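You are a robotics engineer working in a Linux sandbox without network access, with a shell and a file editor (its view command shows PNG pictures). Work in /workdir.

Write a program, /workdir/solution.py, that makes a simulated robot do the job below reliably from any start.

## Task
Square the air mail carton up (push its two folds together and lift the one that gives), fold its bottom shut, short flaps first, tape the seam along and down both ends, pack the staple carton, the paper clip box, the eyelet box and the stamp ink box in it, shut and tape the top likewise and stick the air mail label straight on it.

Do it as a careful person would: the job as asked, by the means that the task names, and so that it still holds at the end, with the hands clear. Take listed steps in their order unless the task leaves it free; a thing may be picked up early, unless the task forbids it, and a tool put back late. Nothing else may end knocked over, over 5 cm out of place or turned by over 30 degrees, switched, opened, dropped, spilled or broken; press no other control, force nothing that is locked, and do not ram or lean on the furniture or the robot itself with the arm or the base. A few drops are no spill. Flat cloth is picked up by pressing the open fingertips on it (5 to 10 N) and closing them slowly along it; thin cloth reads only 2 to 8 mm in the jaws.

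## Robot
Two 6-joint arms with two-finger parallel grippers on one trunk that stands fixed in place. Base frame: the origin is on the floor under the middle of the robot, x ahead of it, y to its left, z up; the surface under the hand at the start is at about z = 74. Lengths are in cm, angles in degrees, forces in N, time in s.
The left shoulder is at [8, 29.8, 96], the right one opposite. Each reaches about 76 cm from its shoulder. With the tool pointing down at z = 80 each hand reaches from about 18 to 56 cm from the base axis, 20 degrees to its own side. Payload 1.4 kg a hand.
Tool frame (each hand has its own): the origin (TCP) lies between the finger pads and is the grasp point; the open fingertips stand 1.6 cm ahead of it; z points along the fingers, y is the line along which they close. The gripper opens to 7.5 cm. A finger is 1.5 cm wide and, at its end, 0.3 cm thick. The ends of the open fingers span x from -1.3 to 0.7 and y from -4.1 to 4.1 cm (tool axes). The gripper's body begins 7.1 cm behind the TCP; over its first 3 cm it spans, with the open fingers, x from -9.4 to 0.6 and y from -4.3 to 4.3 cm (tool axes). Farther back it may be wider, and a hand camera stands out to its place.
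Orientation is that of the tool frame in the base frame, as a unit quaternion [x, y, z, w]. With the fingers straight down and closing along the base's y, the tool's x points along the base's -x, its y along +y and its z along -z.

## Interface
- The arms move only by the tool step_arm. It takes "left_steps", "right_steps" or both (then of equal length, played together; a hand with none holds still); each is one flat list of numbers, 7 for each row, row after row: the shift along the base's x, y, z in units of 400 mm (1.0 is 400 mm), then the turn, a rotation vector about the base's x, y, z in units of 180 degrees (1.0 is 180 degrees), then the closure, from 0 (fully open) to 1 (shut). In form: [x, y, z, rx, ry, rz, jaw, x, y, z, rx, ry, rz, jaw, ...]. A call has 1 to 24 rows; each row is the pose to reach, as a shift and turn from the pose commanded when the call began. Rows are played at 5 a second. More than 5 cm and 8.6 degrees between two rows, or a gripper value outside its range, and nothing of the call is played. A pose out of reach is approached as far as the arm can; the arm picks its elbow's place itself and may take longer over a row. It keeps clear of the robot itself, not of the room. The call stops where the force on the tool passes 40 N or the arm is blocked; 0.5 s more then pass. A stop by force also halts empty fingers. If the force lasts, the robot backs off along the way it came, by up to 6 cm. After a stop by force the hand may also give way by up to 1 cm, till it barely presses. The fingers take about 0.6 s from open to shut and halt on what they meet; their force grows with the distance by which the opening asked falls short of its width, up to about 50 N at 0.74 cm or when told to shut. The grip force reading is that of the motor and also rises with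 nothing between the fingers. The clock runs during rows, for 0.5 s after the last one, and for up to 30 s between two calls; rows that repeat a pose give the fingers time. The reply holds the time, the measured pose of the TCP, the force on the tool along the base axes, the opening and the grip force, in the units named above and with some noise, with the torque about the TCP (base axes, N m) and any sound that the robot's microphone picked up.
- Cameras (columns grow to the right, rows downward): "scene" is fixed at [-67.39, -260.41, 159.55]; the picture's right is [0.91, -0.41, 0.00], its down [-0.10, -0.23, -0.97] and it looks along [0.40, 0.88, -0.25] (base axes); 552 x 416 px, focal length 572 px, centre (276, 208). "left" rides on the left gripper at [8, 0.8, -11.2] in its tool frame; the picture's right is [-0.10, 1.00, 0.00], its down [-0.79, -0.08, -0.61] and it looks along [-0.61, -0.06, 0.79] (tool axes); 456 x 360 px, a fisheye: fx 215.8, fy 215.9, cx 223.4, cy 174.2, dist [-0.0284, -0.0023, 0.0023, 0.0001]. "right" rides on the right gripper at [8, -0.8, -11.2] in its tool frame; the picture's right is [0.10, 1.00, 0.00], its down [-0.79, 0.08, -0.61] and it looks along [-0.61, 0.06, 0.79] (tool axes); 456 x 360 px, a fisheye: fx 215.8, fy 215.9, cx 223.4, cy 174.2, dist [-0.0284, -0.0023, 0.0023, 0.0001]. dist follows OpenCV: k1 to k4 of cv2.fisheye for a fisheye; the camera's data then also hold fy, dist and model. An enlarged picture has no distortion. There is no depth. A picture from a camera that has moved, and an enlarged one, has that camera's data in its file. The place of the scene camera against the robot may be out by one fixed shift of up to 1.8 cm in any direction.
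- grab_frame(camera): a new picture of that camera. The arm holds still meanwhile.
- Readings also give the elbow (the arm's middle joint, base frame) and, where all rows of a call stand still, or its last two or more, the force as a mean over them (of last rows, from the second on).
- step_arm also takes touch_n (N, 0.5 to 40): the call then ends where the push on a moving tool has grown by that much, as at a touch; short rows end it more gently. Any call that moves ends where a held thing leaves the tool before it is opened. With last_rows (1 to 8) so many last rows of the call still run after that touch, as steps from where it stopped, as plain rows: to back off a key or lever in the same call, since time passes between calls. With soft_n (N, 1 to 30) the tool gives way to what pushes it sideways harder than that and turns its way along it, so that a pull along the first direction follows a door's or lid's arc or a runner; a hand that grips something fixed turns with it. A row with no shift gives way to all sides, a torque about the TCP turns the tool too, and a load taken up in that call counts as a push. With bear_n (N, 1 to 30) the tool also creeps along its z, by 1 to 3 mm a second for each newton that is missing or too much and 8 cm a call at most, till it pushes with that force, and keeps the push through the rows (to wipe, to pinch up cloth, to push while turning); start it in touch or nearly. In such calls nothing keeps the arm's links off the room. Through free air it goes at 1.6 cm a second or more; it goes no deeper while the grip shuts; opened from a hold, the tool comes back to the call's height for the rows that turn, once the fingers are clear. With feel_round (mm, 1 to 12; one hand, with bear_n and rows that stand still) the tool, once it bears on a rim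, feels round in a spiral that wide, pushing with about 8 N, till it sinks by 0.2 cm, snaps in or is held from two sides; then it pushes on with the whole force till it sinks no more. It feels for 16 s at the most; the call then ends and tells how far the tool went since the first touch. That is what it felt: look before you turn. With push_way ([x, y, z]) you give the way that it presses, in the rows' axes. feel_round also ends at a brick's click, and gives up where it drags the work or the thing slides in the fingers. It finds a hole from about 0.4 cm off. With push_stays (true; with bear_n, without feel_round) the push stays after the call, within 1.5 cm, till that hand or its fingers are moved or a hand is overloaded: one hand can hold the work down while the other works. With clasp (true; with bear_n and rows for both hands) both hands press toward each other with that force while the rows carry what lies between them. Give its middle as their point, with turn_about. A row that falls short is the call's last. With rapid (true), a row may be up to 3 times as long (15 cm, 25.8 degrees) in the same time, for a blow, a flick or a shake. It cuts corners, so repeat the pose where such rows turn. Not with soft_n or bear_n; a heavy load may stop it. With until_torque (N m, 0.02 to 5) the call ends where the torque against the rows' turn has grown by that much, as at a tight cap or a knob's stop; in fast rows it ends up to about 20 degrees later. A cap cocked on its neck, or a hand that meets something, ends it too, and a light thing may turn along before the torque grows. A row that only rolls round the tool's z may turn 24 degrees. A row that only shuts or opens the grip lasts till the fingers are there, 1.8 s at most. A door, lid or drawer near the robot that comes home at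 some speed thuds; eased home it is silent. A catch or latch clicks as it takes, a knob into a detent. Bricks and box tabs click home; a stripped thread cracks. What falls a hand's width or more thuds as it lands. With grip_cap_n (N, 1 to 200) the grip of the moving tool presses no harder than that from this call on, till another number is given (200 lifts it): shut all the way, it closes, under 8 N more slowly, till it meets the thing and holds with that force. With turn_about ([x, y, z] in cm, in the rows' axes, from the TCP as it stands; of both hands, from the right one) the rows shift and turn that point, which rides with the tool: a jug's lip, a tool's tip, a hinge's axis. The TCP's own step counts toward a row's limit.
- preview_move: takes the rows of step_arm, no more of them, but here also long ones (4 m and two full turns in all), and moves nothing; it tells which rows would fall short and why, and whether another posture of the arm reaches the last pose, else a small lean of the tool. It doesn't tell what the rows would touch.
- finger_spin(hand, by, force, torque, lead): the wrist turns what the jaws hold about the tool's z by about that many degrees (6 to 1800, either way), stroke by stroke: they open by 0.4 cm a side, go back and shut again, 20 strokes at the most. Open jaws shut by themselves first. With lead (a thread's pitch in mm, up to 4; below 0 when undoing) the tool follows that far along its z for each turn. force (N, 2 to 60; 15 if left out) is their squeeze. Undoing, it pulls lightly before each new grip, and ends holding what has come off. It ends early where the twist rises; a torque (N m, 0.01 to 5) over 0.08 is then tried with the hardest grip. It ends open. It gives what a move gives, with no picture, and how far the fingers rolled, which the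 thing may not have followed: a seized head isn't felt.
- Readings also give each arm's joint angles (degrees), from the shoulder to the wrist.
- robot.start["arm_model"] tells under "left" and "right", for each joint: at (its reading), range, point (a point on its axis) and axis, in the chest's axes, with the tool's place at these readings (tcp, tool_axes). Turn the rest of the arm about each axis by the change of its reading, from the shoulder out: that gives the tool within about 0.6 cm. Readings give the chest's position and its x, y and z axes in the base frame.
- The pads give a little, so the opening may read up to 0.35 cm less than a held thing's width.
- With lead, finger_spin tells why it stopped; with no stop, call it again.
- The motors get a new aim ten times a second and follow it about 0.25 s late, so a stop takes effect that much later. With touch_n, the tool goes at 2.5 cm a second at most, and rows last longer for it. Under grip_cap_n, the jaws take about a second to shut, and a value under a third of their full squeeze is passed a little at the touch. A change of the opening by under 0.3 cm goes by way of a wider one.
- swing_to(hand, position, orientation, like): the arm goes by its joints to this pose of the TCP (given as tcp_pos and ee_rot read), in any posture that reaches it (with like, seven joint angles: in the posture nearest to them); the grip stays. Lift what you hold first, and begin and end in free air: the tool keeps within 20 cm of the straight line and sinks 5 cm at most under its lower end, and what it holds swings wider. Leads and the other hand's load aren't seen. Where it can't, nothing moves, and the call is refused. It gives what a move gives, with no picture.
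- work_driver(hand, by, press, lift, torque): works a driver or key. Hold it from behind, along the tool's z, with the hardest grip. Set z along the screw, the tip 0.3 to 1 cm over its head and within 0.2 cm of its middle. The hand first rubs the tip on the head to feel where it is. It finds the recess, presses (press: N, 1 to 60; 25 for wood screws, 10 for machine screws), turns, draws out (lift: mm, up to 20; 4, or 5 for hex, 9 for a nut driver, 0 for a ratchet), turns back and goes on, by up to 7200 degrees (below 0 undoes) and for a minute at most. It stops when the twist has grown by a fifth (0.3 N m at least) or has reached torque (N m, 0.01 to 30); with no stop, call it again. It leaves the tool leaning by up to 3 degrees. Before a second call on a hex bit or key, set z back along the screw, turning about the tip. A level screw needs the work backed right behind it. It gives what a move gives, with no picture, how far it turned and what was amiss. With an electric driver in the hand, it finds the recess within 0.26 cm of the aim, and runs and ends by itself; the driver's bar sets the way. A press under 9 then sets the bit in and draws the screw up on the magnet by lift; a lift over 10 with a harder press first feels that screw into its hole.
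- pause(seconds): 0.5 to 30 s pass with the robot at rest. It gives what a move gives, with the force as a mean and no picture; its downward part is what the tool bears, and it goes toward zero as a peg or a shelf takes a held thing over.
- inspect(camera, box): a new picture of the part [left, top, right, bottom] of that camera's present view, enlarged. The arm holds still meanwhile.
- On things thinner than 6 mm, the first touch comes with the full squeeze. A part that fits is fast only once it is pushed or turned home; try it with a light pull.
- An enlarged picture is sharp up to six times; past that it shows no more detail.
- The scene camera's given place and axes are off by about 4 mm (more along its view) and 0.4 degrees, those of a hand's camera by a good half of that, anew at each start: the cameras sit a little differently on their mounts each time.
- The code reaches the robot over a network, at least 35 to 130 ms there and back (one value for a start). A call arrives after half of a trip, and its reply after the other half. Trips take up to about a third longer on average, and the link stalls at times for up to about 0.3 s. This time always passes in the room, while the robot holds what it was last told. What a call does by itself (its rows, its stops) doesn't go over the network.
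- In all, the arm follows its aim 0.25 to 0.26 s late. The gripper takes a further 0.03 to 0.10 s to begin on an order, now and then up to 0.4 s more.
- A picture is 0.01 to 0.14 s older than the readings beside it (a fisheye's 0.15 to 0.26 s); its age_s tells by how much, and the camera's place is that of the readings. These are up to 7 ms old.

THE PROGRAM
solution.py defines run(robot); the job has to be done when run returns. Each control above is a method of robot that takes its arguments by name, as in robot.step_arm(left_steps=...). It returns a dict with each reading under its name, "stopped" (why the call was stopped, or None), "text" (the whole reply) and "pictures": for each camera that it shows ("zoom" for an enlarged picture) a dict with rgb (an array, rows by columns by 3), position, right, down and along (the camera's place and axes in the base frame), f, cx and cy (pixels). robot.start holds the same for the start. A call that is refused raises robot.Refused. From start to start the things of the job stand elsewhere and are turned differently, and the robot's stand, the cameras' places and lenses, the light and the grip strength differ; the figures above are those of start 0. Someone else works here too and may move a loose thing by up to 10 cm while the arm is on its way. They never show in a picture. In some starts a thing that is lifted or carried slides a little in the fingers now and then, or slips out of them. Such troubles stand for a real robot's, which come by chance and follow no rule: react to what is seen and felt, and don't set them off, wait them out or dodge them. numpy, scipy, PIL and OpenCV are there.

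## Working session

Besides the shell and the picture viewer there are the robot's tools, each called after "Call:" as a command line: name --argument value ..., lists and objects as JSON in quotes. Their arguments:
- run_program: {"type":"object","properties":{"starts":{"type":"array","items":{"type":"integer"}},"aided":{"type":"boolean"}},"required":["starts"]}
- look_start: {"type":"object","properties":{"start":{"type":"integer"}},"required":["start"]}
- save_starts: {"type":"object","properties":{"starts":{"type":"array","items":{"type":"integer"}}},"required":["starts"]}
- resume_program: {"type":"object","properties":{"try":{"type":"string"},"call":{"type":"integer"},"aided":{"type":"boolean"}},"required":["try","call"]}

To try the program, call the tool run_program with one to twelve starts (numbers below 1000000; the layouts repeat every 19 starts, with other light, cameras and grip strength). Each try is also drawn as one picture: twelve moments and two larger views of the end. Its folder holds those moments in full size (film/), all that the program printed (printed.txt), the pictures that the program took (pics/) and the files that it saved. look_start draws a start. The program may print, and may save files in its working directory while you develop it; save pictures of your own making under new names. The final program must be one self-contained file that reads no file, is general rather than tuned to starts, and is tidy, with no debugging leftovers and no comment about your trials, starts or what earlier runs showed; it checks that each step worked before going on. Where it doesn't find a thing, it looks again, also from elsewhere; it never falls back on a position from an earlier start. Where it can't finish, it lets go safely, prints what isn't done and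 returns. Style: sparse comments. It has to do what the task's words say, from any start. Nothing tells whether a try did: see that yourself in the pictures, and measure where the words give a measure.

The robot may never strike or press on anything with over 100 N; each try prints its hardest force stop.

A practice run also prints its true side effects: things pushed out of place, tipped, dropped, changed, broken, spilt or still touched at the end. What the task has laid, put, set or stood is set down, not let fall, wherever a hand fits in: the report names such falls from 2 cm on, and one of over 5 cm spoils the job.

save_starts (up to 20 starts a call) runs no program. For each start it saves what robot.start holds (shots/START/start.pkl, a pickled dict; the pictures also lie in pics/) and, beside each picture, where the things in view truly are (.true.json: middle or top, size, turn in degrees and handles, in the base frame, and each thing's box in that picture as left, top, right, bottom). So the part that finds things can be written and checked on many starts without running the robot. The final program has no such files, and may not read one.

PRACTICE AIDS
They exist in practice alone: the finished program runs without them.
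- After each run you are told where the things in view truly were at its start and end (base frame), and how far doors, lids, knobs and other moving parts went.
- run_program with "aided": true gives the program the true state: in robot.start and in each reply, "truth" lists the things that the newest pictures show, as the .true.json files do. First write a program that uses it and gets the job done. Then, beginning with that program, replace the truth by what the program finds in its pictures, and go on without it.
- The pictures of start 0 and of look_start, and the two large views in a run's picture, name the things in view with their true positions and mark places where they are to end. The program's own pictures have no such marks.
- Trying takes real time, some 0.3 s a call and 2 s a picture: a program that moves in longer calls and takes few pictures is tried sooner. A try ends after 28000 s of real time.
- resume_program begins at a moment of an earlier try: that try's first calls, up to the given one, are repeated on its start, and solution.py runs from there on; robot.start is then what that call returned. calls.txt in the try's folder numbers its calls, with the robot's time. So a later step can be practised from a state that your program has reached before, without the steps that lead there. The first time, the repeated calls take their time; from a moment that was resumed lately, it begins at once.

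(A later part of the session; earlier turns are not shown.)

```bash
cd /workdir && cat src/g_carton.py src/y_run.py src/z_dev.py dev/dry.py dry.sh mk.sh lg.sh show.sh
```

```text
# ---------------------------------------------------------------- squaring and turning the carton

LOOSE = (3, 3, 0, 0, 0, 10, 15, *[5] * 8)
FLAT_RIM = np.vstack([beads((x, -17.8, 0.5), (x, 17.8, 0.5), 0.1, 9) for x in (-12.2, 12.2)])
FOLD_GAP = 19.8
TILTED = {h: rot(X, -40 * SIDE[h]) @ down() for h in HANDS}


def beside_fold(hand, middle, y, z):
    return middle @ tip(vec(0, SIDE[hand] * y, z), TILTED[hand])


def clasping(hand, middle, yaw, pitch, out=0.0):
    """The open fingertips on the carton's end wall."""
    return Pose(middle + SIDE[hand] * (10.9 + out) * flat(yaw + 90), facing(hand, yaw, pitch, 52, -90)) @ Pose((-0.7, 0, -1.6))


def work_room(bench, hand):
    """The hand, as balls, wherever it goes low and far out while it opens and turns the carton."""
    return np.vstack([arm_balls(hand, pose, opening)[14:] for pose, opening in (
        (beside_fold(hand, Pose(bench.flat_spot), FOLD_GAP, 0), 0), (clasping(hand, bench.flat_spot + (0, 6, 9.9), 0, 26, 1.5), OPEN),
        (clasping(hand, bench.spot + 9.9 * Z, 0, 26, 1.5), OPEN), (clasping(hand, bench.spot + (2.5, 0, 8.8), 0, 116, 1.5), OPEN))])


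def flat_middle(bench):
    """The middle of the flat carton on the table, with x toward its top flaps."""
    pose = bench.things["carton"].pose
    return Pose((*(pose @ (-7, -7, 0))[:2], TABLE), rot(Z, heading(pose.R[:, 2])))


def slide_flat(bench, goal):
    """One stroke with two fingertips on the flat carton, toward the goal and square to the robot."""
    def plan():
        start = flat_middle(bench)
        angle = np.clip(-heading(start.R[:, 0]), -42, 42)
        way = [Pose(start.p + min(2 * t, 1) * (goal - start.p), rot(Z, angle * t) @ start.R) for t in np.linspace(0, 1, 7)]
        for k in range(1, 7):
            while clear_of(placed(way[k], FLAT_RIM), bench.things["poster"].boxes()) < min(k / 3, 1.2):
                way[k] = way[k].shifted(-0.5 * X)
        paths = {}
        for h in HANDS:
            points = [pose @ (start.R.T @ flat(90 - angle / 2) * 10.5 * SIDE[h] + 0.7 * Z) for pose in way]
            points = [points[0] + 6 * Z] + points
            leans = [facing(h, 0, pitch, 15, roll) for pitch, roll in ((75, 0), (62, 0), (88, 0), (100, 0), (90, 60))]
            R = bench.room.easiest(h, leans, lambda R: [tip(p, R) for p in points], but=("carton", "table"), opening=0)[0]
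            paths[h] = [tip(p, R) for p in points]
        return paths, way[-1] @ start.inv()

    def dragging(path):
        return [(b, 2.5 * (b.p - a.p) / max(a.gap(b)[0], 0.15) - 4.5 * Z) for a, b in zip(path[1:], path[2:])]

    bench.hover("carton", lambda: {h: path[0] for h, path in plan()[0].items()}, 0)
    paths, change = plan()
    if not bench.both(lambda h: [paths[h][1], (paths[h][1], -4.5 * Z)], speed=7, hold=1):
        bench.both(lambda h: dragging(paths[h]), speed=7, hold=1)
        bench.things["carton"] = bench.things["carton"].at(change @ bench.things["carton"].pose)
    bench.both(lambda h: [bench.arms.want[h], bench.arms.want[h].shifted(7 * Z)], speed=12)
    if not bench.see("carton", bench.views()):
        bench.seek("carton")


def open_flat(bench):
    """Pushes the two folds together and lifts the right one up and over, far enough for the creases to give."""
    arms = bench.arms
    bench.hover("carton", lambda: {h: beside_fold(h, flat_middle(bench), FOLD_GAP, 8) for h in HANDS}, {"left": 0, "right": 0.5})
    middle = flat_middle(bench)

    def beside(h, y, z):
        return beside_fold(h, middle, y, z)

    def way(*force):
        return middle.R @ vec(0, *force)

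    def here(h):
        return middle @ Pose((middle.inv() @ arms.pose(h).p) * (0, 1, 1) - 0.2 * X, TILTED[h])

    bench.both(lambda h: (beside(h, FOLD_GAP, 0.1), -4 * Z), speed=7, hold=1)
    low = {h: arms.tip(h)[2] - TABLE for h in HANDS}
    bench.both(lambda h: (beside(h, 16.3, low[h]), way(-1.5 * SIDE[h], -3.5)), speed=4, hold=1)
    bench.both(lambda h: (here(h), way(-7 * SIDE[h], -4)), speed=4, hold=1)
    arms.move(left=(here("left"), way(-9, -7)), right=(here("right"), way(10, -1)), speed=4, hold=1)
    left, right = here("left"), here("right")
    fold = vec(*(left @ TIP)[:2], TABLE + 0.4)
    span = np.linalg.norm(arms.tip("left") - arms.tip("right"))

    def corner(angle):
        return fold + way(-LENGTH - 14.2 * np.cos(np.radians(angle)), 14.2 * np.sin(np.radians(angle)))

    def push(angle, force, off, toward=None):
        return Pose(corner(angle) + off, right.R), force * unit(fold - corner(angle) if toward is None else toward)

    def given():
        return span - np.linalg.norm(arms.tip("left") - arms.tip("right")) > 1.3

    off = right.p - corner(2)
    arms.move(left=(left, way(-10, -7)), right=[push(a, f, off) for a, f in ((8, 13), (16, 15), (26, 15), (36, 14))],
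              speed=4, hold=1)
    for force in (19, 23, 27):
        if not given():
            arms.move(left=(left, way(-0.7 * force, -9)), right=push(36, force, off), speed=4, hold=2)
    if not given() or arms.tip("right")[2] < TABLE + 3:
        bench.both(lambda h: [here(h), beside(h, FOLD_GAP, 2), beside(h, FOLD_GAP, 9)], speed=8)
        return
    off = -1.2 * right.R[:, 2]
    arms.move(left=(left, way(-6, -6)), right=push(45, 10, off), speed=4, opening={"right": 2.0}, hold=1)
    arms.move(left=(left, way(-5, -5)), right=[push(a, 7, off) for a in (55, 65, 75, 85)] + [push(90, 11, off, way(0.45, -1))],
              speed=7)
    arms.go("left", [left.shifted(way(4, 1.5)), tip(fold + way(13, 10), rot(X, -25) @ down(0, 15))])
    arms.go("right", [push(a, 10, off, way(0.35, -1)) for a in np.linspace(95, 135, 6)], speed=6, hold=1)
    arms.wait(4)
    arms.go("right", [push(a, 0, off) for a in np.linspace(130, 75, 6)], speed=8)
    arms.shift("right", -4 * right.R[:, 2])
    bench.things["carton"] = CARTON.at(Pose(fold + way(-10.9, 7), middle.R @ LYING), [70] + [0] * 8)


def square_up(bench):
    for _ in range(4):
        for _ in range(7):
            middle = flat_middle(bench)
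            if np.linalg.norm(middle.p - bench.flat_spot) < 1.3 and abs(heading(middle.R[:, 0])) < 4:
                break
            slide_flat(bench, bench.flat_spot)
        open_flat(bench)
        bench.seek("carton", LOOSE)
        if bench.things["carton"].shape[0] > 45:
            return
    raise Failed("the carton did not open")


def middle_of(carton):
    return carton.pose @ (WIDTH / 2 * (flat(180 - carton.shape[0]) - Y))


def turn_over(bench, grasp, lift, height):
    """Clasps the carton by its ends, this far from its middle, and tips it a quarter turn away from the robot."""
    arms, carton = bench.arms, bench.things["carton"]
    start, yaw, goal = middle_of(carton), heading(carton.pose.R[:, 0]) - 90, vec(*bench.spot[:2], height)

    def clasp(h, t, out=0.0, up=0.0, force=0.0):
        z = np.interp(t, (0, 0.12, 0.35, 0.7, 0.9, 1), (start[2], start[2] + 2.5, lift, lift, min(lift, height + 5), height))
        done = np.interp(t, (0.05, 0.6), (0, 1))
        left_over = yaw * (1 - done)
        point = vec(*(start + done * (goal - start))[:2], z + up) + rot(Z, left_over) @ rot(Y, 90 * t) @ grasp
        return clasping(h, point, left_over, 26 + 90 * t, out), -force * SIDE[h] * flat(left_over + 90)

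    bench.room.travel(**{h: clasp(h, 0, 3.5 + 0.12 * abs(90 - carton.shape[0]), 3)[0] for h in HANDS}, opening=OPEN)
    if not bench.both(lambda h: [clasp(h, 0, 1.5), clasp(h, 0, force=6)], speed=4, hold=1):
        bench.both(lambda h: [clasp(h, t, up=0.6 * t, force=6) for t in np.linspace(0.1, 1, 10)], speed=8, spin=25, hold=1)
        bench.both(lambda h: clasp(h, 1, up=-0.6, force=6), speed=3, hold=1)
        bench.things["carton"] = carton.at(Pose(goal, rot(Y, 90) @ rot(Z, -yaw) @ carton.pose.R), [90, *carton.shape[1:]])

    def off(h):
        pose = arms.want[h]
        return [pose, pose.shifted((0, 1.5 * SIDE[h], 0.6)), pose.shifted((0, 3.5 * SIDE[h], 4)).turned(Y, -0.25 * joints(h, pose)[0][3])]

    bench.both(off, speed=6)
    bench.seek("carton", LOOSE)


def stand_on_top(bench):
    turn_over(bench, vec(0, 0, 2.5), TABLE + 15.5, TABLE + 12.15)


# ---------------------------------------------------------------- the job

STEPS = (("find the things", Bench.survey), ("make room", make_room), ("square the carton up", square_up),
         ("turn its bottom up", stand_on_top))


# ---------------------------------------------------------------- development aids
import os, pickle, time, json, sys, traceback
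np.set_printoptions(precision=2, suppress=True, linewidth=200)
LOG = open("log.txt", "a", buffering=1)
START = int(os.getcwd().split("start")[-1].split("_")[0]) if "start" in os.getcwd() else -1
BENCH = [None]


def log(*a):
    print(*[round(float(x), 2) if isinstance(x, (float, np.floating)) else x for x in a], file=LOG)


def fmt(v, n=1):
    return "(" + " ".join("%.*f" % (n, x) for x in np.ravel(v)) + ")"


def caller():
    f = sys._getframe(2)
    while f.f_code.co_name in ("both", "go", "shift", "grip", "move", "_play", "call", "wait", "<lambda>", "<listcomp>", "spy_move", "travel", "view", "look_from", "seek", "hover"): f = f.f_back
    return "%s:%d" % (f.f_code.co_name, f.f_lineno - f.f_code.co_firstlineno)


class Spy:
    def __init__(self, robot):
        self.r, self.start, self.Refused, self.n, self.truth, self.fresh, self.t = robot, robot.start, robot.Refused, 0, {}, {}, 0
        self.note(robot.start)

    def note(self, r):
        if r.get("truth"):
            self.fresh = {t["name"].replace("air mail carton ", ""): t for t in r["truth"]}
            self.truth.update(self.fresh)
        self.t = r.get("time_s", self.t)

    def __getattr__(self, name):
        f = getattr(self.r, name)

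        def call(**k):
            self.n += 1
            r = f(**k)
            self.note(r)
            if r.get("stopped") and "as much as was asked" not in r["stopped"]:
                log("   [%d] STOP %s" % (self.n, str(r["stopped"])[:150]))
            for line in r["text"].split("\n"):
                if line and not line.startswith(("left_", "right_", "time_s", "chest", "left joints", "right joints", "taken", "stopped", "stops so far")) and "times; it has" not in line:
                    log("   [%d] %s" % (self.n, line[:200]))
            return r
        return call


def state(A, tag="", hands=HANDS):
    s = "[%d] %s" % (A.robot.n, tag)
    for h in hands:
        p = A.pose(h)
        e, r = p.p - A.want[h].p, rotvec(p.R @ A.want[h].R.T)
        s += " | %s %s e%s%s F%s w%.1f" % (h[0], fmt(A.tip(h)), fmt(e), " r" + fmt(r, 0) if np.abs(r).max() > 2.5 else "", fmt(A.force(h), 0), A.width(h))
    log(s + "  " + angles(A))


def angles(A):
    skip = ("back wall", "right wall")
    return " ".join("%s=%.0f" % ("".join(w[0] for w in n.split()[:2]), t["now"]) for n, t in sorted(A.robot.fresh.items()) if abs(t.get("now", 0)) > 4 and n not in skip)


_move = Arms.move
def spy_move(self, left=None, right=None, **k):
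    why = _move(self, left, right, **k)
    f = sys._getframe(1)
    state(self, ("~" if f.f_code.co_name == "travel" else "") + caller(), [h for h, p in zip(HANDS, (left, right)) if p is not None])
    return why
Arms.move = spy_move


def true_pose(A, name, thing):
    T = A.robot.fresh
    if name == "carton":
        mine, seen = [], []
        names = [w + s for w in ("front", "left", "back", "right") for s in (" wall", " bottom flap", " top flap")]
        A_ = A.robot.truth
        if "left wall" not in A_: return None
        shape = [A_["left wall"]["now"]] + [A_.get(w + s, {}).get("now", 0) for s in (" bottom flap", " top flap") for w in ("front", "left", "back", "right")]
        for n, b in zip(names, carton_boxes(shape)):
            if n in T and "centre" in T[n]: mine.append(b[:, 3]); seen.append(T[n]["centre"])
        if len(mine) < 4: return None
        mine, seen = np.array(mine), np.array(seen, float)
        R = Rotation.align_vectors(seen - seen.mean(0), mine - mine.mean(0))[0].as_matrix()
        return Pose(seen.mean(0) - R @ mine.mean(0), R), np.array(shape)
    t = T.get({"gun": "blue tape gun", "label": "air mail label"}.get(name, name))
    if not t: return None
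    R = rot(Z, t["yaw"] + 90 * (name == "label"))
    if name in BOXES:
        if (R.T @ thing.pose.R)[0, 0] < 0: R = R @ rot(Z, 180)
        return Pose(vec(*t["centre"]) - thing.shape[2] / 2 * Z, R), thing.shape
    return Pose(vec(*t["centre"]) + (R @ vec(14.25, -5.3, 0) if name == "gun" else 0), R), thing.shape


FITS = []
_fit = Fit.__init__
def spy_fit(self, *a, **k):
    _fit(self, *a, **k); FITS.append(self); del FITS[:-8]
Fit.__init__ = spy_fit


def draw(v, things, reach=4, k=1.5):
    im = cv2.resize(v.rgb.astype(np.uint8)[:, :, ::-1], None, fx=k, fy=k, interpolation=cv2.INTER_CUBIC)
    for t in things:
        w, l, P, o = v.outline(t.colours, t.boxes(), 5)
        if not len(w): continue
        for p, x in zip(v.pixels(P), v.edges(t.colours[w], P, o, reach)):
            cv2.circle(im, tuple(int(a) for a in ((p + .5) * k - .5) * 16), 14, (0, 255, 0) if abs(x) < 1.5 else (255, 0, 255) if np.isnan(x) else (0, 0, 255) if x > 99 else (0, 255, 255), -1, cv2.LINE_AA, 4)
    return im


def keep(tag, views, things):
    n = BENCH[0].arms.robot.n
    cv2.imwrite("v_%03d_%s.jpg" % (n, tag), np.hstack([draw(v, things) for v in views[-2:]]))
    pickle.dump(pack(dict(views=[dict(lens=dict(v.lens, rgb=cv2.imencode(".jpg", v.rgb, (1, 97))[1]), pose=v.pose, balls=v.balls, hand=v.hand, cast=BENCH[0].eyes.casts[v.hand]) for v in views],
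                          things=[(t.pose, t.shape) for t in things], truth=BENCH[0].arms.robot.fresh)), open("v_%03d_%s.pkl" % (n, tag), "wb"))


def report(b, name, extra=""):
    t = b.things[name]; true = true_pose(b.arms, name, t)
    s = "[%d] SEE %s %s hd %.0f %s" % (b.arms.robot.n, name, fmt(t.pose.p), heading(t.pose.R[:, 0]), extra)
    if name == "carton": s += " shape" + fmt(t.shape, 0)
    if true:
        s += " ERR" + fmt(t.pose.p - true[0].p) + fmt(rotvec(t.pose.R @ true[0].R.T))
        if name == "carton": s += fmt(t.shape - true[1], 0)
    log(s)


_see = Bench.see
def spy_see(self, name, views, *a, **k):
    FITS.clear(); before = self.things[name]
    ok = _see(self, name, views, *a, **k)
    report(self, name, "%s %s" % ("" if ok else "UNSURE", " ".join("%.2f/%d" % (f.share, f.count) for f in FITS)))
    if views: keep(name.split()[0], views, [self.things[name] if ok else FITS[0].thing])
    return ok
Bench.see = spy_see


def snap(at, size=50, name="s"):
    A, c = BENCH[0].arms, SCENE[0]
    d = np.array(at) - c["position"]
    z = d @ c["along"]
    u, v, s = c["cx"] + c["f"] * (d @ c["right"]) / z, c["cy"] + c["f"] * (d @ c["down"]) / z, c["f"] * size / z / 2
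    pic = A.robot.inspect(camera="scene", box=[int(max(u - s, 0)), int(max(v - .75 * s, 0)), int(min(u + s, 552)), int(min(v + .75 * s, 416))])["pictures"]["zoom"]
    cv2.imwrite("s_%03d_%s.png" % (A.robot.n, name), pic["rgb"][:, :, ::-1])


SCENE = [None]
KINDS = {"carton": CARTON, "gun": GUN, "label": LABEL, "poster": POSTER, **{n: small_box(n) for n in BOXES}}


def pack(o):
    if isinstance(o, Pose): return ("__pose__", o.p, o.R)
    if isinstance(o, Flaws): return ("__flaws__", o.hand, o.values)
    if isinstance(o, dict): return {k: ("__thing__", pack(v.pose), v.shape, k) if isinstance(v, Thing) else pack(v) for k, v in o.items()}
    if isinstance(o, (list, tuple)): return type(o)(pack(v) for v in o)
    return o


def unpack(o):
    if isinstance(o, tuple) and o and isinstance(o[0], str):
        if o[0] == "__pose__": return Pose(o[1], o[2])
        if o[0] == "__flaws__": return Flaws(o[1], o[2])
        if o[0] == "__thing__": return (FLAT_CARTON if o[3] == "carton" and o[2][0] < 20 else KINDS[o[3]]).at(unpack(o[1]), o[2])
    if isinstance(o, dict): return {k: unpack(v) for k, v in o.items()}
    if isinstance(o, (list, tuple)): return type(o)(unpack(v) for v in o)
    return o


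def checkpoint(b, k):
    skip = ("robot", "last", "arms", "room", "eyes")
    parts = [{n: v for n, v in vars(o).items() if n not in skip} for o in (b, b.arms, b.room, b.eyes)]
    pickle.dump(pack((parts, b.arms.robot.n, b.arms.robot.truth, SCENE[0], b.arms.robot.t)), open("cp_%d.pkl" % k, "wb"))
    log("CHECKPOINT", k, "call", b.arms.robot.n, "t=%.0f cpu=%.0f" % (b.arms.robot.t, time.process_time()))


def restore(spy, path):
    parts, spy.n, truth, SCENE[0], _ = unpack(pickle.load(open(path, "rb")))
    b = Bench.__new__(Bench); b.arms = Arms(spy); b.room = Room(b.arms); b.eyes = Eyes.__new__(Eyes); b.eyes.arms = b.arms
    for o, part in zip((b, b.arms, b.room, b.eyes), parts): vars(o).update(part)
    b.things = b.room.things; spy.truth = {**truth, **spy.truth}
    return b


def dev_run(robot, last=99, resume=None):
    """resume: {start: (run folder, step)}"""
    spy, first = Spy(robot), 0
    if robot.start["time_s"] > 1:
        folder, first = resume[START]
        b = restore(spy, "/workdir/runs/%s/cp_%d.pkl" % (folder, first))
    else:
        b = Bench(spy); SCENE[0] = robot.start["pictures"]["scene"]
    BENCH[0] = b
    try:
        for k, (words, step) in list(enumerate(STEPS))[first:last + 1]:
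            log("==== %d %s" % (k, words))
            step(b)
            if k == 0:
                log("near", b.near, "ends", b.left_end, b.right_end, "spot", b.spot)
                for n in b.things: report(b, n)
            checkpoint(b, k + 1)
        log("FINISHED")
    except Exception as e:
        log("FAILED", repr(e) if isinstance(e, Failed) else traceback.format_exc())
"""Geometry dry run: perfect arms, vision stubbed. Prints the tightest spots of each step.  dry.py last layouts..."""
import os,sys
os.makedirs('/tmp/dry_start%d'%os.getpid(),exist_ok=True); os.chdir('/tmp/dry_start%d'%os.getpid())
exec(open('/workdir/dev/sv.py').read()); exec(compile(open('/workdir/src/z_dev.py').read(),'z_dev','exec'))
from scipy.spatial.transform import Rotation as Ro
class Fake:
    class Refused(Exception): pass
    def __init__(s,start): s.start=start; s.s=dict(start,text='',stopped=None); s.n=0; s.t=0
    def step_arm(s,**k):
        for h in HANDS:
            if h+'_steps' in k:
                r=np.array(k[h+'_steps']).reshape(-1,7); n=len(r); assert n<=24
                s.s[h+'_gripper_width']=7.5*(1-r[-1,6]) or HELD[h]
        s.t+=n/5+.6; s.n+=1
        return dict(s.s)
    def pause(s,seconds): s.t+=seconds; s.n+=1; return dict(s.s)
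HELD={'left':4.0,'right':2.0}
worst={}
def dry_move(self,left=None,right=None,**k):
    who=caller().split(':')[0] if not os.environ.get('LINES') else caller()
    trav=sys._getframe(1).f_code.co_name=='travel'
    start=dict(self.want); why=_move(self,left,right,**k); b=BENCH[0]
    paths={h:[w[0] if isinstance(w,tuple) else w for w in (p if isinstance(p,list) else [p])] for h,p in zip(HANDS,(left,right)) if p is not None}
    if trav: paths={h:p[-1:] for h,p in paths.items()}
    obs={**b.room.fixed,**{n:t.boxes() for n,t in b.things.items() if n!='carton'},'robot':FIXTURES}
    def note(what,v,lim):
        if v<lim: worst[who,what]=min(worst.get((who,what),99),v)
    for i in range(max(map(len,paths.values()))):
        now={h:paths[h][min(i,len(paths[h])-1)] if h in paths else self.want[h] for h in HANDS}
        balls={h:b.room.balls(h,now[h]) for h in HANDS}
        note('arms',apart(*balls.values()),1.5)
        for h in paths:
            note(h[0]+'-margin',margin(h,now[h]),float(os.environ.get('M',10)))
            for n,o in obs.items():
                if who.split(':')[0] in ('take_up','let_go','draw_near','set_down','open_flat','slide_flat') and (n=='table' or n in b.things and np.linalg.norm(b.things[n].pose@((-21,3,0) if n=='gun' else (0,0,0))-now[h].p)<6 or who.startswith('draw') and n in BOXES): continue
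                note(h[0]+'-'+n.split()[0],clear_of(balls[h][6:],np.array(o)),1.5)
    return why
Arms.move=dry_move
Arms.pose=lambda s,h: s.want[h] if hasattr(s,'want') else s.flaws[h].true(s.read(h))
Bench.see=lambda s,*a,**k: True
def view(s,h): s.arms.robot.t+=.1; s.arms.robot.n+=1; s.arms.robot.pics=getattr(s.arms.robot,'pics',0)+1
Eyes.view=view
if os.path.exists('/workdir/dev/dry_patch.py'): exec(open('/workdir/dev/dry_patch.py').read())
for k in map(int,sys.argv[2:]):
    A,E,V,d,F=load2(k); bot=Fake(d['start']); b=BENCH[0]=Bench(bot); worst.clear(); t0=time.process_time()
    for n,(p,s) in F.items(): b.things[n]=(FLAT_CARTON if n=='carton' else KINDS[n]).at(p)
    b.map_table(V[:8]); b.arms.want=dict(HOME); msg=''
    try:
        for words,step in STEPS[1:int(sys.argv[1])+1]: step(b)
    except Failed as e: msg='FAILED %s: %s @%s'%(words,e,[f.name for f in traceback.extract_tb(e.__traceback__)][2:])
    print(k,'near %d spot %.0f'%(b.near,b.spot[0]),'park',fmt((b.gun_park@ROLL)[:2],0),round(heading(b.gun_park.R[:,0])),'t=%.0f n=%d pics=%d cpu=%.0f'%(bot.t,bot.n,bot.pics,time.process_time()-t0),msg)
    by={}
    for (who,what),v in worst.items(): by.setdefault(who,[]).append('%s %.1f'%(what,v))
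    if by: print('    '+'; '.join(w+': '+', '.join(v) for w,v in by.items()),flush=True)
#!/bin/bash
cd /workdir; export OMP_NUM_THREADS=1 OPENBLAS_NUM_THREADS=1
python3 dev/dry.py $1 $(seq 0 9) > /tmp/a.txt 2>&1 & python3 dev/dry.py $1 $(seq 10 18) > /tmp/b.txt 2>&1; wait; cat /tmp/a.txt /tmp/b.txt
#!/bin/bash
# usage: mk.sh files...  -> solution.py = src/[a-y]*.py + dev aids + the files
cd /workdir; cat src/[a-y]*.py src/z_dev.py "$@" > solution.py; python3 -m py_compile solution.py && echo built
#!/bin/bash
for d in "$@"; do echo "== $d"; sed 's/ w0.0//g' $d/log.txt | cut -c1-${W:-200}; done
#!/bin/bash
# show.sh [cols] [scale] : log and montage of the newest run
cd /workdir; d=$(ls -d runs/* | tail -1); echo $d; cut -c1-260 $d/log.txt; python3 mont.py pics/m.png ${1:-3} ${2:-0.8} $d/s_*.png
```

```bash
cd /workdir && cat dev/lib1.py dev/lib2.py
```

```text
LENGTH, WIDTH, CARD, FLAP = 21.0, 14.0, 0.38, 7.0
FWD, REV, COM = Pose((-23, 3.3, -.7), down(0)), Pose((-19.3, 3.3, -.7), down(180)), vec(-12, 4.5, 0)

def square(A, mid, g=.5, rest=4):
    R = {"left": rot(X, -40) @ down(), "right": rot(X, 40) @ down()}
    def at(h, y, z): return tip(vec(mid[0], mid[1] + SIDE[h] * y, z), R[h])
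    def both(f, **o): return A.move(**{h: f(h) for h in HANDS}, **o)
    def here(h): return Pose(A.pose(h).p * vec(0, 1, 1) + A.want[h].p * X, R[h])
    both(lambda h: at(h, 20.5, 82), opening={"left": 0, "right": g})
    both(lambda h: (at(h, 20.5, 74.3), -4 * Z), speed=7, hold=1); state(A, "table")
    z = {h: A.tip(h)[2] for h in HANDS}
    both(lambda h: (at(h, 16.0, z[h]), vec(0, -SIDE[h] * 1.5, -3.5)), speed=4, hold=1); state(A, "slid")
    both(lambda h: (here(h), vec(0, -SIDE[h] * 7, -4)), speed=4, hold=1); state(A, "held")
    left, right = here("left"), here("right")
    A.move(left=(left, vec(0, -9, -7)), right=(right, vec(0, 10, -1)), speed=4, hold=1); state(A, "pre")
    left, right = here("left"), here("right")
    fold = left @ TIP * vec(1, 1, 0) + 74.4 * Z
    span = np.linalg.norm(A.tip("left") - A.tip("right"))
    def corner(a): return fold - LENGTH * Y + 14.2 * vec(0, -np.cos(np.radians(a)), np.sin(np.radians(a)))
    def push(a, force, off, way=None):
        return Pose(corner(a) + off, R["right"]), force * unit(fold - corner(a) if way is None else way)
    off = right.p - corner(2)
    A.move(left=[(left, vec(0, -10, -7))], right=[push(a, f, off) for a, f in ((8, 13), (16, 15), (26, 15), (36, 14))], speed=4, hold=1)
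    for force in (19, 23, 27, 0):
        shrunk = span - np.linalg.norm(A.tip("left") - A.tip("right")); state(A, "shrunk %.1f" % shrunk)
        if shrunk > 1.3 or not force: break
        A.move(left=(left, vec(0, -.7 * force, -9)), right=push(36, force, off), speed=4, hold=2)
    if A.robot.truth["left wall"]["now"] < 12: return False
    off = -R["right"][:, 2] * 1.2
    A.move(left=(left, vec(0, -6, -6)), right=push(45, 10, off), speed=4, opening={"right": 2.0}, hold=1); state(A, "fork")
    A.move(left=[(left, vec(0, -5, -5))], right=[push(a, 7, off) for a in (55, 65, 75, 85)] + [push(90, 11, off, vec(0, .45, -1))], speed=7); state(A, "90")
    A.go("left", [left.shifted(vec(0, 4, 1.5)), tip(fold + vec(0, 13, 10), rot(X, -25) @ down(0, 15))]); state(A, "left off")
    A.go("right", [push(a, 10, off, vec(0, .35, -1)) for a in np.linspace(95, 135, 6)], speed=6, hold=1); state(A, "135", ["right"])
    A.wait(rest)
    A.go("right", [push(a, 0, off) for a in np.linspace(130, 75, 6)], speed=8)
    A.shift("right", -R["right"][:, 2] * 3); state(A, "free", ["right"])
    return True

def facing(h, hd, pitch, swing, roll):
    return rot(Z, hd) @ rot(Y, pitch) @ rot(Z, -SIDE[h] * swing) @ frame(X, -Z) @ rot(Z, SIDE[h] * roll)

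def clasp_poses(mid, hd, pitch, swing=52, out=0):
    return {h: Pose(mid + SIDE[h] * (10.9 + out) * flat(hd + 90), facing(h, hd, pitch, swing, -90)) @ Pose((-.7, 0, -1.6)) for h in HANDS}

def clasp_way(A, keys, force, **o):
    return A.move(**{h: [(clasp_poses(*k)[h], -SIDE[h] * force * flat(k[1] + 90)) for k in keys] for h in HANDS}, **o)

def quarter(A, mid, hd, goal, tag, force=6, p0=30, span=90, top=89.8):
    P = clasp_poses(mid, hd, p0, out=3)
    log(tag, [round(margin(h, P[h])) for h in HANDS], [round(clearance(h, P[h]), 1) for h in HANDS])
    Q = clasp_poses(mid + 8 * Z, hd, p0 + 25, out=6)
    A.move(**{h: [Q[h], P[h]] for h in HANDS}, opening=7.5)
    clasp_way(A, [(mid, hd, p0)], force, speed=4, hold=1); state(A, "clasped"); snap(A, at=mid, size=60, name=tag + "clasped")
    keys = [(mid + (goal - mid) * vec(1, 1, 0) * t + (top - mid[2]) * min(2.2 * t + .15, 1) * Z, hd * (1 - t), p0 + span * t) for t in np.linspace(0, 1, 9)]
    log([round(min(margin(h, clasp_poses(*k)[h]) for h in HANDS)) for k in keys])
    clasp_way(A, keys, force, speed=8, spin=25, hold=1); state(A, "turned"); snap(A, at=goal, size=60, name=tag + "turned")
    C = true_carton(A); log(C.p, C.R[:, 2], C.R[:, 0])
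    clasp_way(A, [(goal - .5 * Z, 0, p0 + span)], force, speed=4, hold=1); state(A, "set")
    P, Q = clasp_poses(goal, 0, p0 + span), clasp_poses(goal, 0, p0 + span, out=4)
    A.move(**{h: [P[h], Q[h]] for h in HANDS}, speed=5); snap(A, at=goal, size=60, name=tag + "set")
    C = true_carton(A); log(C.p, C.R[:, 2], C.R[:, 0], angles(A))
    return C

def gun_at(p, hd, th):
    t = flat(hd)
    u = -(np.cos(np.radians(th)) * Z + np.sin(np.radians(th)) * t)
    v = -(np.cos(np.radians(th)) * t - np.sin(np.radians(th)) * Z)
    return Pose(p, np.column_stack([u, v, np.cross(u, v)]))

def by_joints(h, a, b, n=6):
    qa, qb = joints(h, a)[0], joints(h, b)[0]
    return [chain(h, qa + t * (qb - qa))[0] for t in np.linspace(0, 1, n + 1)[1:]]

def take_gun(A, G, grip):
    A.go("right", by_joints("right", A.want["right"], (G @ grip).shifted(12 * Z)), opening=5.5)
    A.go("right", G @ grip, speed=10, hold=1)
    A.grip("right", 0); state(A, "gripped", ["right"]); A.wait(1); state(A, "gripped", ["right"])
    A.load["right"] = (4.5 * Z, grip.inv() @ COM); A.point["right"] = grip.inv().p
    A.shift("right", 13 * Z, speed=8)

def put_gun(A, G, grip):
    H = G @ grip
    A.go("right", by_joints("right", A.want["right"], H.shifted(13 * Z)), spin=30, speed=14); A.go("right", H, speed=8, hold=1)
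    A.load["right"] = (0 * Z, TIP); A.point["right"] = TIP
    A.go("right", H); A.grip("right", 5.5); A.shift("right", 12 * Z)

def lid(A):
    t = A.robot.truth["inside"]
    return Pose(vec(*t["top"]) + .6 * Z, rot(Z, wrap(t["yaw"] - 90, 180) + 90))

def on_flap(L, hinge, inward, a, r, R, force=0, bias=0):
    c, s = np.cos(np.radians(a)), np.sin(np.radians(a))
    normal = c * (L.R @ inward) - s * Z
    return tip(L @ (hinge + r * (c * Z + s * inward)) - .5 * normal, R), force * normal - bias * Z

def fold_short(A, L):
    """L: middle of the rim, x along the seam to the left"""
    def short(h, a, force=0, swing=24):
        return on_flap(L, vec(SIDE[h] * 10.7, 0, -.4), -SIDE[h] * X, a, 5.3, facing(h, heading(L.R[:, 0]) - 90, 78 if swing > 30 else 88, swing, 90), force)
    A.move(**{h: by_joints(h, A.want[h], short(h, -25, 0, 42)[0].shifted(SIDE[h] * 4 * L.R[:, 0])) + [short(h, -25, 0, 42)] for h in HANDS}, opening=0)
    A.move(**{h: [short(h, a, 3, 42) for a in (0, 20, 45, 65, 90)] + [short(h, a, 3) for a in (105, 125, 146)] for h in HANDS}, speed=7); state(A, "short")
    A.wait(12)
    A.move(**{h: [short(h, 120), short(h, 90), short(h, 55), short(h, 60, 0, 50)[0].shifted(9.5 * Z)] for h in HANDS}, speed=10)
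    snap(A, at=L.p, size=50); state(A, "free")

def fold_long(A, L, T=50, off=2.5):
    hd = heading(L.R[:, 0]) - 90
    touch = {"left": vec(-5.2, 1.9, -2.5), "right": vec(.65, -2.3, -3.5)}
    def long(h, a, share=1.0):
        slope = np.interp(a, (0, 30, 50, 70, 85), (45, 50, 62, 78, 86))
        R = facing(h, hd, slope + 14, 55, 0) if h == "left" else facing(h, hd, 110 - slope, 55, 45)
        inward = -SIDE[h] * L.R[:, 1]
        edge = L @ (SIDE[h] * off, SIDE[h] * 7.2, .2) + 7.1 * (np.cos(np.radians(a)) * Z + np.sin(np.radians(a)) * inward)
        way = min(max(a + 8, 35), 90)
        force = share * T / 7.1 / np.cos(np.radians(way - max(a, 0))) * (np.cos(np.radians(way)) * inward - np.sin(np.radians(way)) * Z)
        return Pose(edge - R @ touch[h], R), force
    log([[round(margin(h, long(h, a)[0])) for h in HANDS] for a in (-15, 0, 45, 85)])
    A.move(**{h: [long(h, -10)[0].shifted(6.5 * Z), long(h, -10, 0)] for h in HANDS}, speed=12)
    A.point.update(touch)
    for arc in (((0, .3), (8, .8), (20, 1)), ((35, 1),), ((50, 1),), ((70, 1),), ((88, 1),)):
        A.move(**{h: [long(h, *k) for k in arc] for h in HANDS}, speed=5, hold=1); state(A, "long %d" % arc[-1][0])
        if arc[-1][0] in (20, 50): snap(A, at=L.p, size=50, name="long")
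    snap(A, at=L.p, size=50, name="long")
    
    A.wait(8)
    A.move(**{h: [long(h, 70, .4), long(h, 50, 0), long(h, 30, 0), long(h, 30)[0].shifted(5 * Z)] for h in HANDS}, speed=8)
    A.point.update({h: TIP for h in HANDS})
    snap(A, at=L.p, size=50, name="long_free"); state(A, "free")

ROOT = np.array([[x, y, -7] for x in (-9.4, .6) for y in (-3.7, 3.7)])
END = np.array([[x, y, 1.6] for x in (-1.3, .7) for y in (-.3, .3)])

def against(edge, inward, R, depth):
    """The pose in which the shut fingers, reaching so far below a level edge, just touch it or the wall under it."""
    lowest = END[np.argmin((END @ R.T)[:, 2])]
    share = np.clip((depth - ((END - lowest) @ R.T)[:, 2]) / np.maximum(((ROOT - END) @ R.T)[:, 2], .1), 0, 1)
    points = np.vstack([END, END + share[:, None] * (ROOT - END)]) @ R.T
    best = points[np.argmax(points @ inward)]
    return Pose(edge - vec(best[0], best[1], (R @ lowest)[2] + depth), R)

def spin(A, L, goal):
    ccw = wrap(heading(goal.R[:, 0]) - heading(L.R[:, 0])) > 0
    def at(h, L, out=0):
        place, inward = (vec(7.5, -7.4 - out, 0), Y) if ccw else (vec(10.9 + out, -4.5, 0), -X)
        return against(L @ (SIDE[h] * place), SIDE[h] * L.R @ inward, facing(h, 0, 62, 25, 0), 3)
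    way = [L.toward(goal, k) for k in np.linspace(0, 1, 7)]
    log([[round(margin(h, at(h, K))) for h in HANDS] for K in way], [round(margin(h, at(h, L, 2.5).shifted(10 * Z))) for h in HANDS])
    A.move(**{h: by_joints(h, A.want[h], at(h, L, 2.5).shifted(10 * Z)) + [at(h, L, 2.5)] for h in HANDS}, opening=0)
    A.move(**{h: [at(h, K) for K in way] for h in HANDS}, speed=7, hold=1); state(A, "spun")
    A.move(**{h: [at(h, goal, 2.5), at(h, goal, 2.5).shifted(10 * Z)] for h in HANDS}, speed=12)
    snap(A, at=L.p, size=50, name="spun")

def lean_to(yaw, lean, roll):
    return down(yaw + 180, lean) @ rot(Z, roll)

def hold_down(A, L, a=6.5):
    R = lean_to(heading(L.R[:, 0]), 42, 0)
    def at(z, f=0): return tip(L @ (a, 0, z), R), -f * Z
    A.go("left", by_joints("left", A.want["left"], at(9)[0]) + [at(4)], opening=7.5)
    A.go("left", at(2.6, 10), speed=4, hold=1); state(A, "touch", ["left"])
    A.go("left", at(1.6, 11), speed=4, hold=1, opening=5); state(A, "half", ["left"])
    A.go("left", at(.8, 11), speed=4, hold=1, opening=3.2); state(A, "shut", ["left"])
    snap(A, at=L.p, size=50, name="held")

def held_gun(A, grip):
    """True hand-in-gun pose from the truth's centre, handle point and tilt."""
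    t = A.robot.truth["blue tape gun"]
    G0 = A.pose("right") @ grip.inv()
    def G(x): return Pose(G0.p + x[:3], Rotation.from_rotvec(x[3:], degrees=True).as_matrix() @ G0.R)
    def res(x):
        g = G(x)
        return np.r_[g @ (-14.1, 5, 0) - t["centre"], g @ (-23.5, 3.3, 0) - t["handles"][0], .17 * (np.degrees(np.arccos(g.R[2, 2])) - t["tilt"]), .01 * x[3:]]
    x = least_squares(res, np.zeros(6)).x
    log("gun off", x[:3], x[3:])
    return G(x).inv() @ A.pose("right")
def herd(A, C, goal, force=3):
    """C: point on the carton's upright axis at the contact height, x along the seam."""
    def at(h, K, out=0, f=0):
        hd = heading(K.R[:, 0]); n = SIDE[h] * K.R[:, 0]
        if h == "left": pose = Pose(K.p + (np.interp(hd, (105, 143), (10.9, 11.7)) + out) * n, down(hd + 180, np.interp(hd, (105, 143), (42, 30)))) @ Pose((.5, 0, -1.6))
        else: pose = tip(K.p + (11.1 + out) * n, facing(h, hd - 90, 62, 14, 0))
        return pose, -f * n
    way = [C.toward(goal, k) for k in np.linspace(0, 1, 7)]
    log([[round(margin(h, at(h, K)[0])) for h in HANDS] for K in way])
    A.move(**{h: by_joints(h, A.want[h], at(h, C, 3)[0].shifted(9 * Z)) + [at(h, C, 2.5)] for h in HANDS}, opening={"left": 7.5, "right": 0})
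    A.move(**{h: [at(h, C), at(h, C, 0, force)] for h in HANDS}, speed=5, hold=1); state(A, "herd")
    A.move(**{h: [at(h, K, 0, force) for K in way] for h in HANDS}, speed=7, spin=25, hold=1); state(A, "herded")
    A.move(**{h: [at(h, goal), at(h, goal, 3), at(h, goal, 4)[0].shifted(9 * Z)] for h in HANDS}, speed=10)
    snap(A, at=goal.p, size=50, name="herded"); M = true_carton(A); log(M.p, heading(M.R[:, 0]), "goal", goal.p, heading(goal.R[:, 0]))

def turn_over(A, centre, hd, off, goal, tag, force=6, lift=89.5):
    def keys(t, dz=0):
        c = centre + (goal - centre) * t
        c[2] = np.interp(t, (0, .12, .35, .7, .9, 1), (centre[2], centre[2] + 2.5, lift, lift, max(goal[2] + 3, min(lift, goal[2] + 5)), goal[2] + .6)) + dz
        return c + rot(Z, hd * (1 - t)) @ rot(Y, 90 * t) @ off, hd * (1 - t), 30 + 90 * t
    P, Q = clasp_poses(*keys(0), out=3), clasp_poses(keys(0)[0] + 9 * Z, hd, 55, out=6)
    way = [keys(t) for t in np.linspace(0, 1, 11)]
    log(tag, [round(margin(h, P[h])) for h in HANDS], [round(min(margin(h, clasp_poses(*k)[h]) for h in HANDS)) for k in way])
    if min(margin(h, P[h]) for h in HANDS) < 0: raise Failed
    A.move(**{h: by_joints(h, A.want[h], Q[h]) + [P[h]] for h in HANDS}, opening=7.5)
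    clasp_way(A, way[:1], force, speed=4, hold=1); state(A, "clasped"); snap(A, at=centre, size=60, name=tag + "clasped")
    clasp_way(A, way, force, speed=8, spin=25, hold=1); state(A, "turned"); snap(A, at=goal, size=60, name=tag + "turned")
    C = true_carton(A); log(C.p, C.R[:, 2], C.R[:, 0])
    end = keys(1, -1.2)
    clasp_way(A, [end], force, speed=3, hold=1); state(A, "set")
    P, Q, U = clasp_poses(*keys(1, -.6)), clasp_poses(*keys(1), out=4), clasp_poses(end[0] + 12 * Z, 0, 80, out=6)
    A.move(**{h: [P[h], Q[h]] for h in HANDS}, speed=5)
    A.move(**U); snap(A, at=goal, size=60, name=tag + "set")
    C = true_carton(A); log(C.p, C.R[:, 2], C.R[:, 0], angles(A))
    return C

def seam(C): return wrap(heading(C.R[:, 0]) - 110, 180) + 110

SLOTS = {"staple carton": (1.6, 0, 0, 1.3), "stamp ink box": (-3.9, 0, -16, 1.0), "paper clip box": (1.6, 3.0, 3, .5), "eyelet box": (-3.9, 3.4, -16, .6)}

def shift_box(A, name, spot):
    t = A.robot.truth[name]; l, w, hgt = t["size"]
    c = vec(*t["centre"][:2], 74)
    def grip(k, lean): return tip(vec(0, 0, .6), down(k, lean))
    k, lean = max(((k, lean) for k in (0, 180) for lean in (0, 15, 30)), key=lambda o: min(30 - .1 * o[1], *[margin("left", Pose(c + z * Z, rot(Z, t["yaw"])) @ grip(*o)) for z in (0, 7)]))
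    H = Pose(c, rot(Z, t["yaw"])) @ grip(k, lean); G = Pose(spot, np.eye(3)) @ grip(0, lean)
    log(name, k, lean, margin("left", H), margin("left", G))
    A.go("left", by_joints("left", A.want["left"], H.shifted(7 * Z)), opening=7.5)
    A.go("left", H, speed=10, hold=1); A.grip("left", 0, grip_cap_n=20); state(A, "gripped", ["left"])
    A.go("left", [H.shifted(7 * Z), G.shifted(7 * Z)]); A.go("left", G, speed=8, hold=1); A.grip("left", 7.5, grip_cap_n=200); A.shift("left", 8 * Z); snap(A, "left")

def pack_box(A, name):
    y, z0, tilt, up = SLOTS[name]
    t = A.robot.truth[name]; l, w, hgt = t["size"]
    grip = tip(vec(0, 0, up), down(0, 0))
    B = max((Pose((*t["centre"][:2], 74), rot(Z, t["yaw"] + k)) for k in (0, 180)), key=lambda B: min(margin("left", B @ grip), margin("left", (B @ grip).shifted(10 * Z))))
    H = B @ grip; log(name, t["size"], round(margin("left", H)))
    A.go("left", by_joints("left", A.want["left"], H.shifted(7 * Z)), opening=7.5)
    A.go("left", H, speed=10, hold=1); A.grip("left", 0, grip_cap_n=20); state(A, "gripped", ["left"])
    A.load["left"] = (1 * Z, TIP)
    C = true_carton(A); L = Pose((*C.p[:2], 74.8), rot(Z, seam(C)))
    def at(y, z, tilt): return Pose(L @ (0, y, z), L.R @ rot(X, tilt) @ rot(Z, 180)) @ grip
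    high = at(0, 20, 0).turned(Y, -18); mid = at(0, 13, 0)
    log([round(margin("left", P)) for P in (high, mid, at(0, 6, 0), at(y, .5, tilt))])
    A.go("left", [H.shifted(4 * Z)] + by_joints("left", H.shifted(4 * Z), high.shifted(20 * Y - 3 * X)) + [high], hold=1); snap(A, "left", name="above")
    A.go("left", [mid, at(0, z0 + 6, 0), at(y, z0 + 4, tilt), at(y, z0 + .4, tilt)], speed=8, hold=1); state(A, "down", ["left"]); snap(A, "left", name="in")
    log(A.robot.truth[name]["centre"], L @ (-.3, y, z0 + hgt / 2))
    A.load["left"] = (0 * Z, TIP)
    A.grip("left", w + .7, grip_cap_n=200)
    A.go("left", [at(y * .9, z0 + 3.5, tilt), at(0, z0 + 7, 0), mid, high], speed=10); snap(A, "left", name="after")
    C2 = true_carton(A); t = A.robot.truth[name]; log("box", L.inv() @ t["centre"], t["yaw"], t.get("tilt"), "carton", C2.p - C.p, seam(C2) - seam(C))
    A.go("left", high.shifted(20 * Y - 3 * X))

def rim(A):
    snap(A); C = true_carton(A)
    return Pose(C.p + 5.1 * Z, rot(Z, seam(C)))
```

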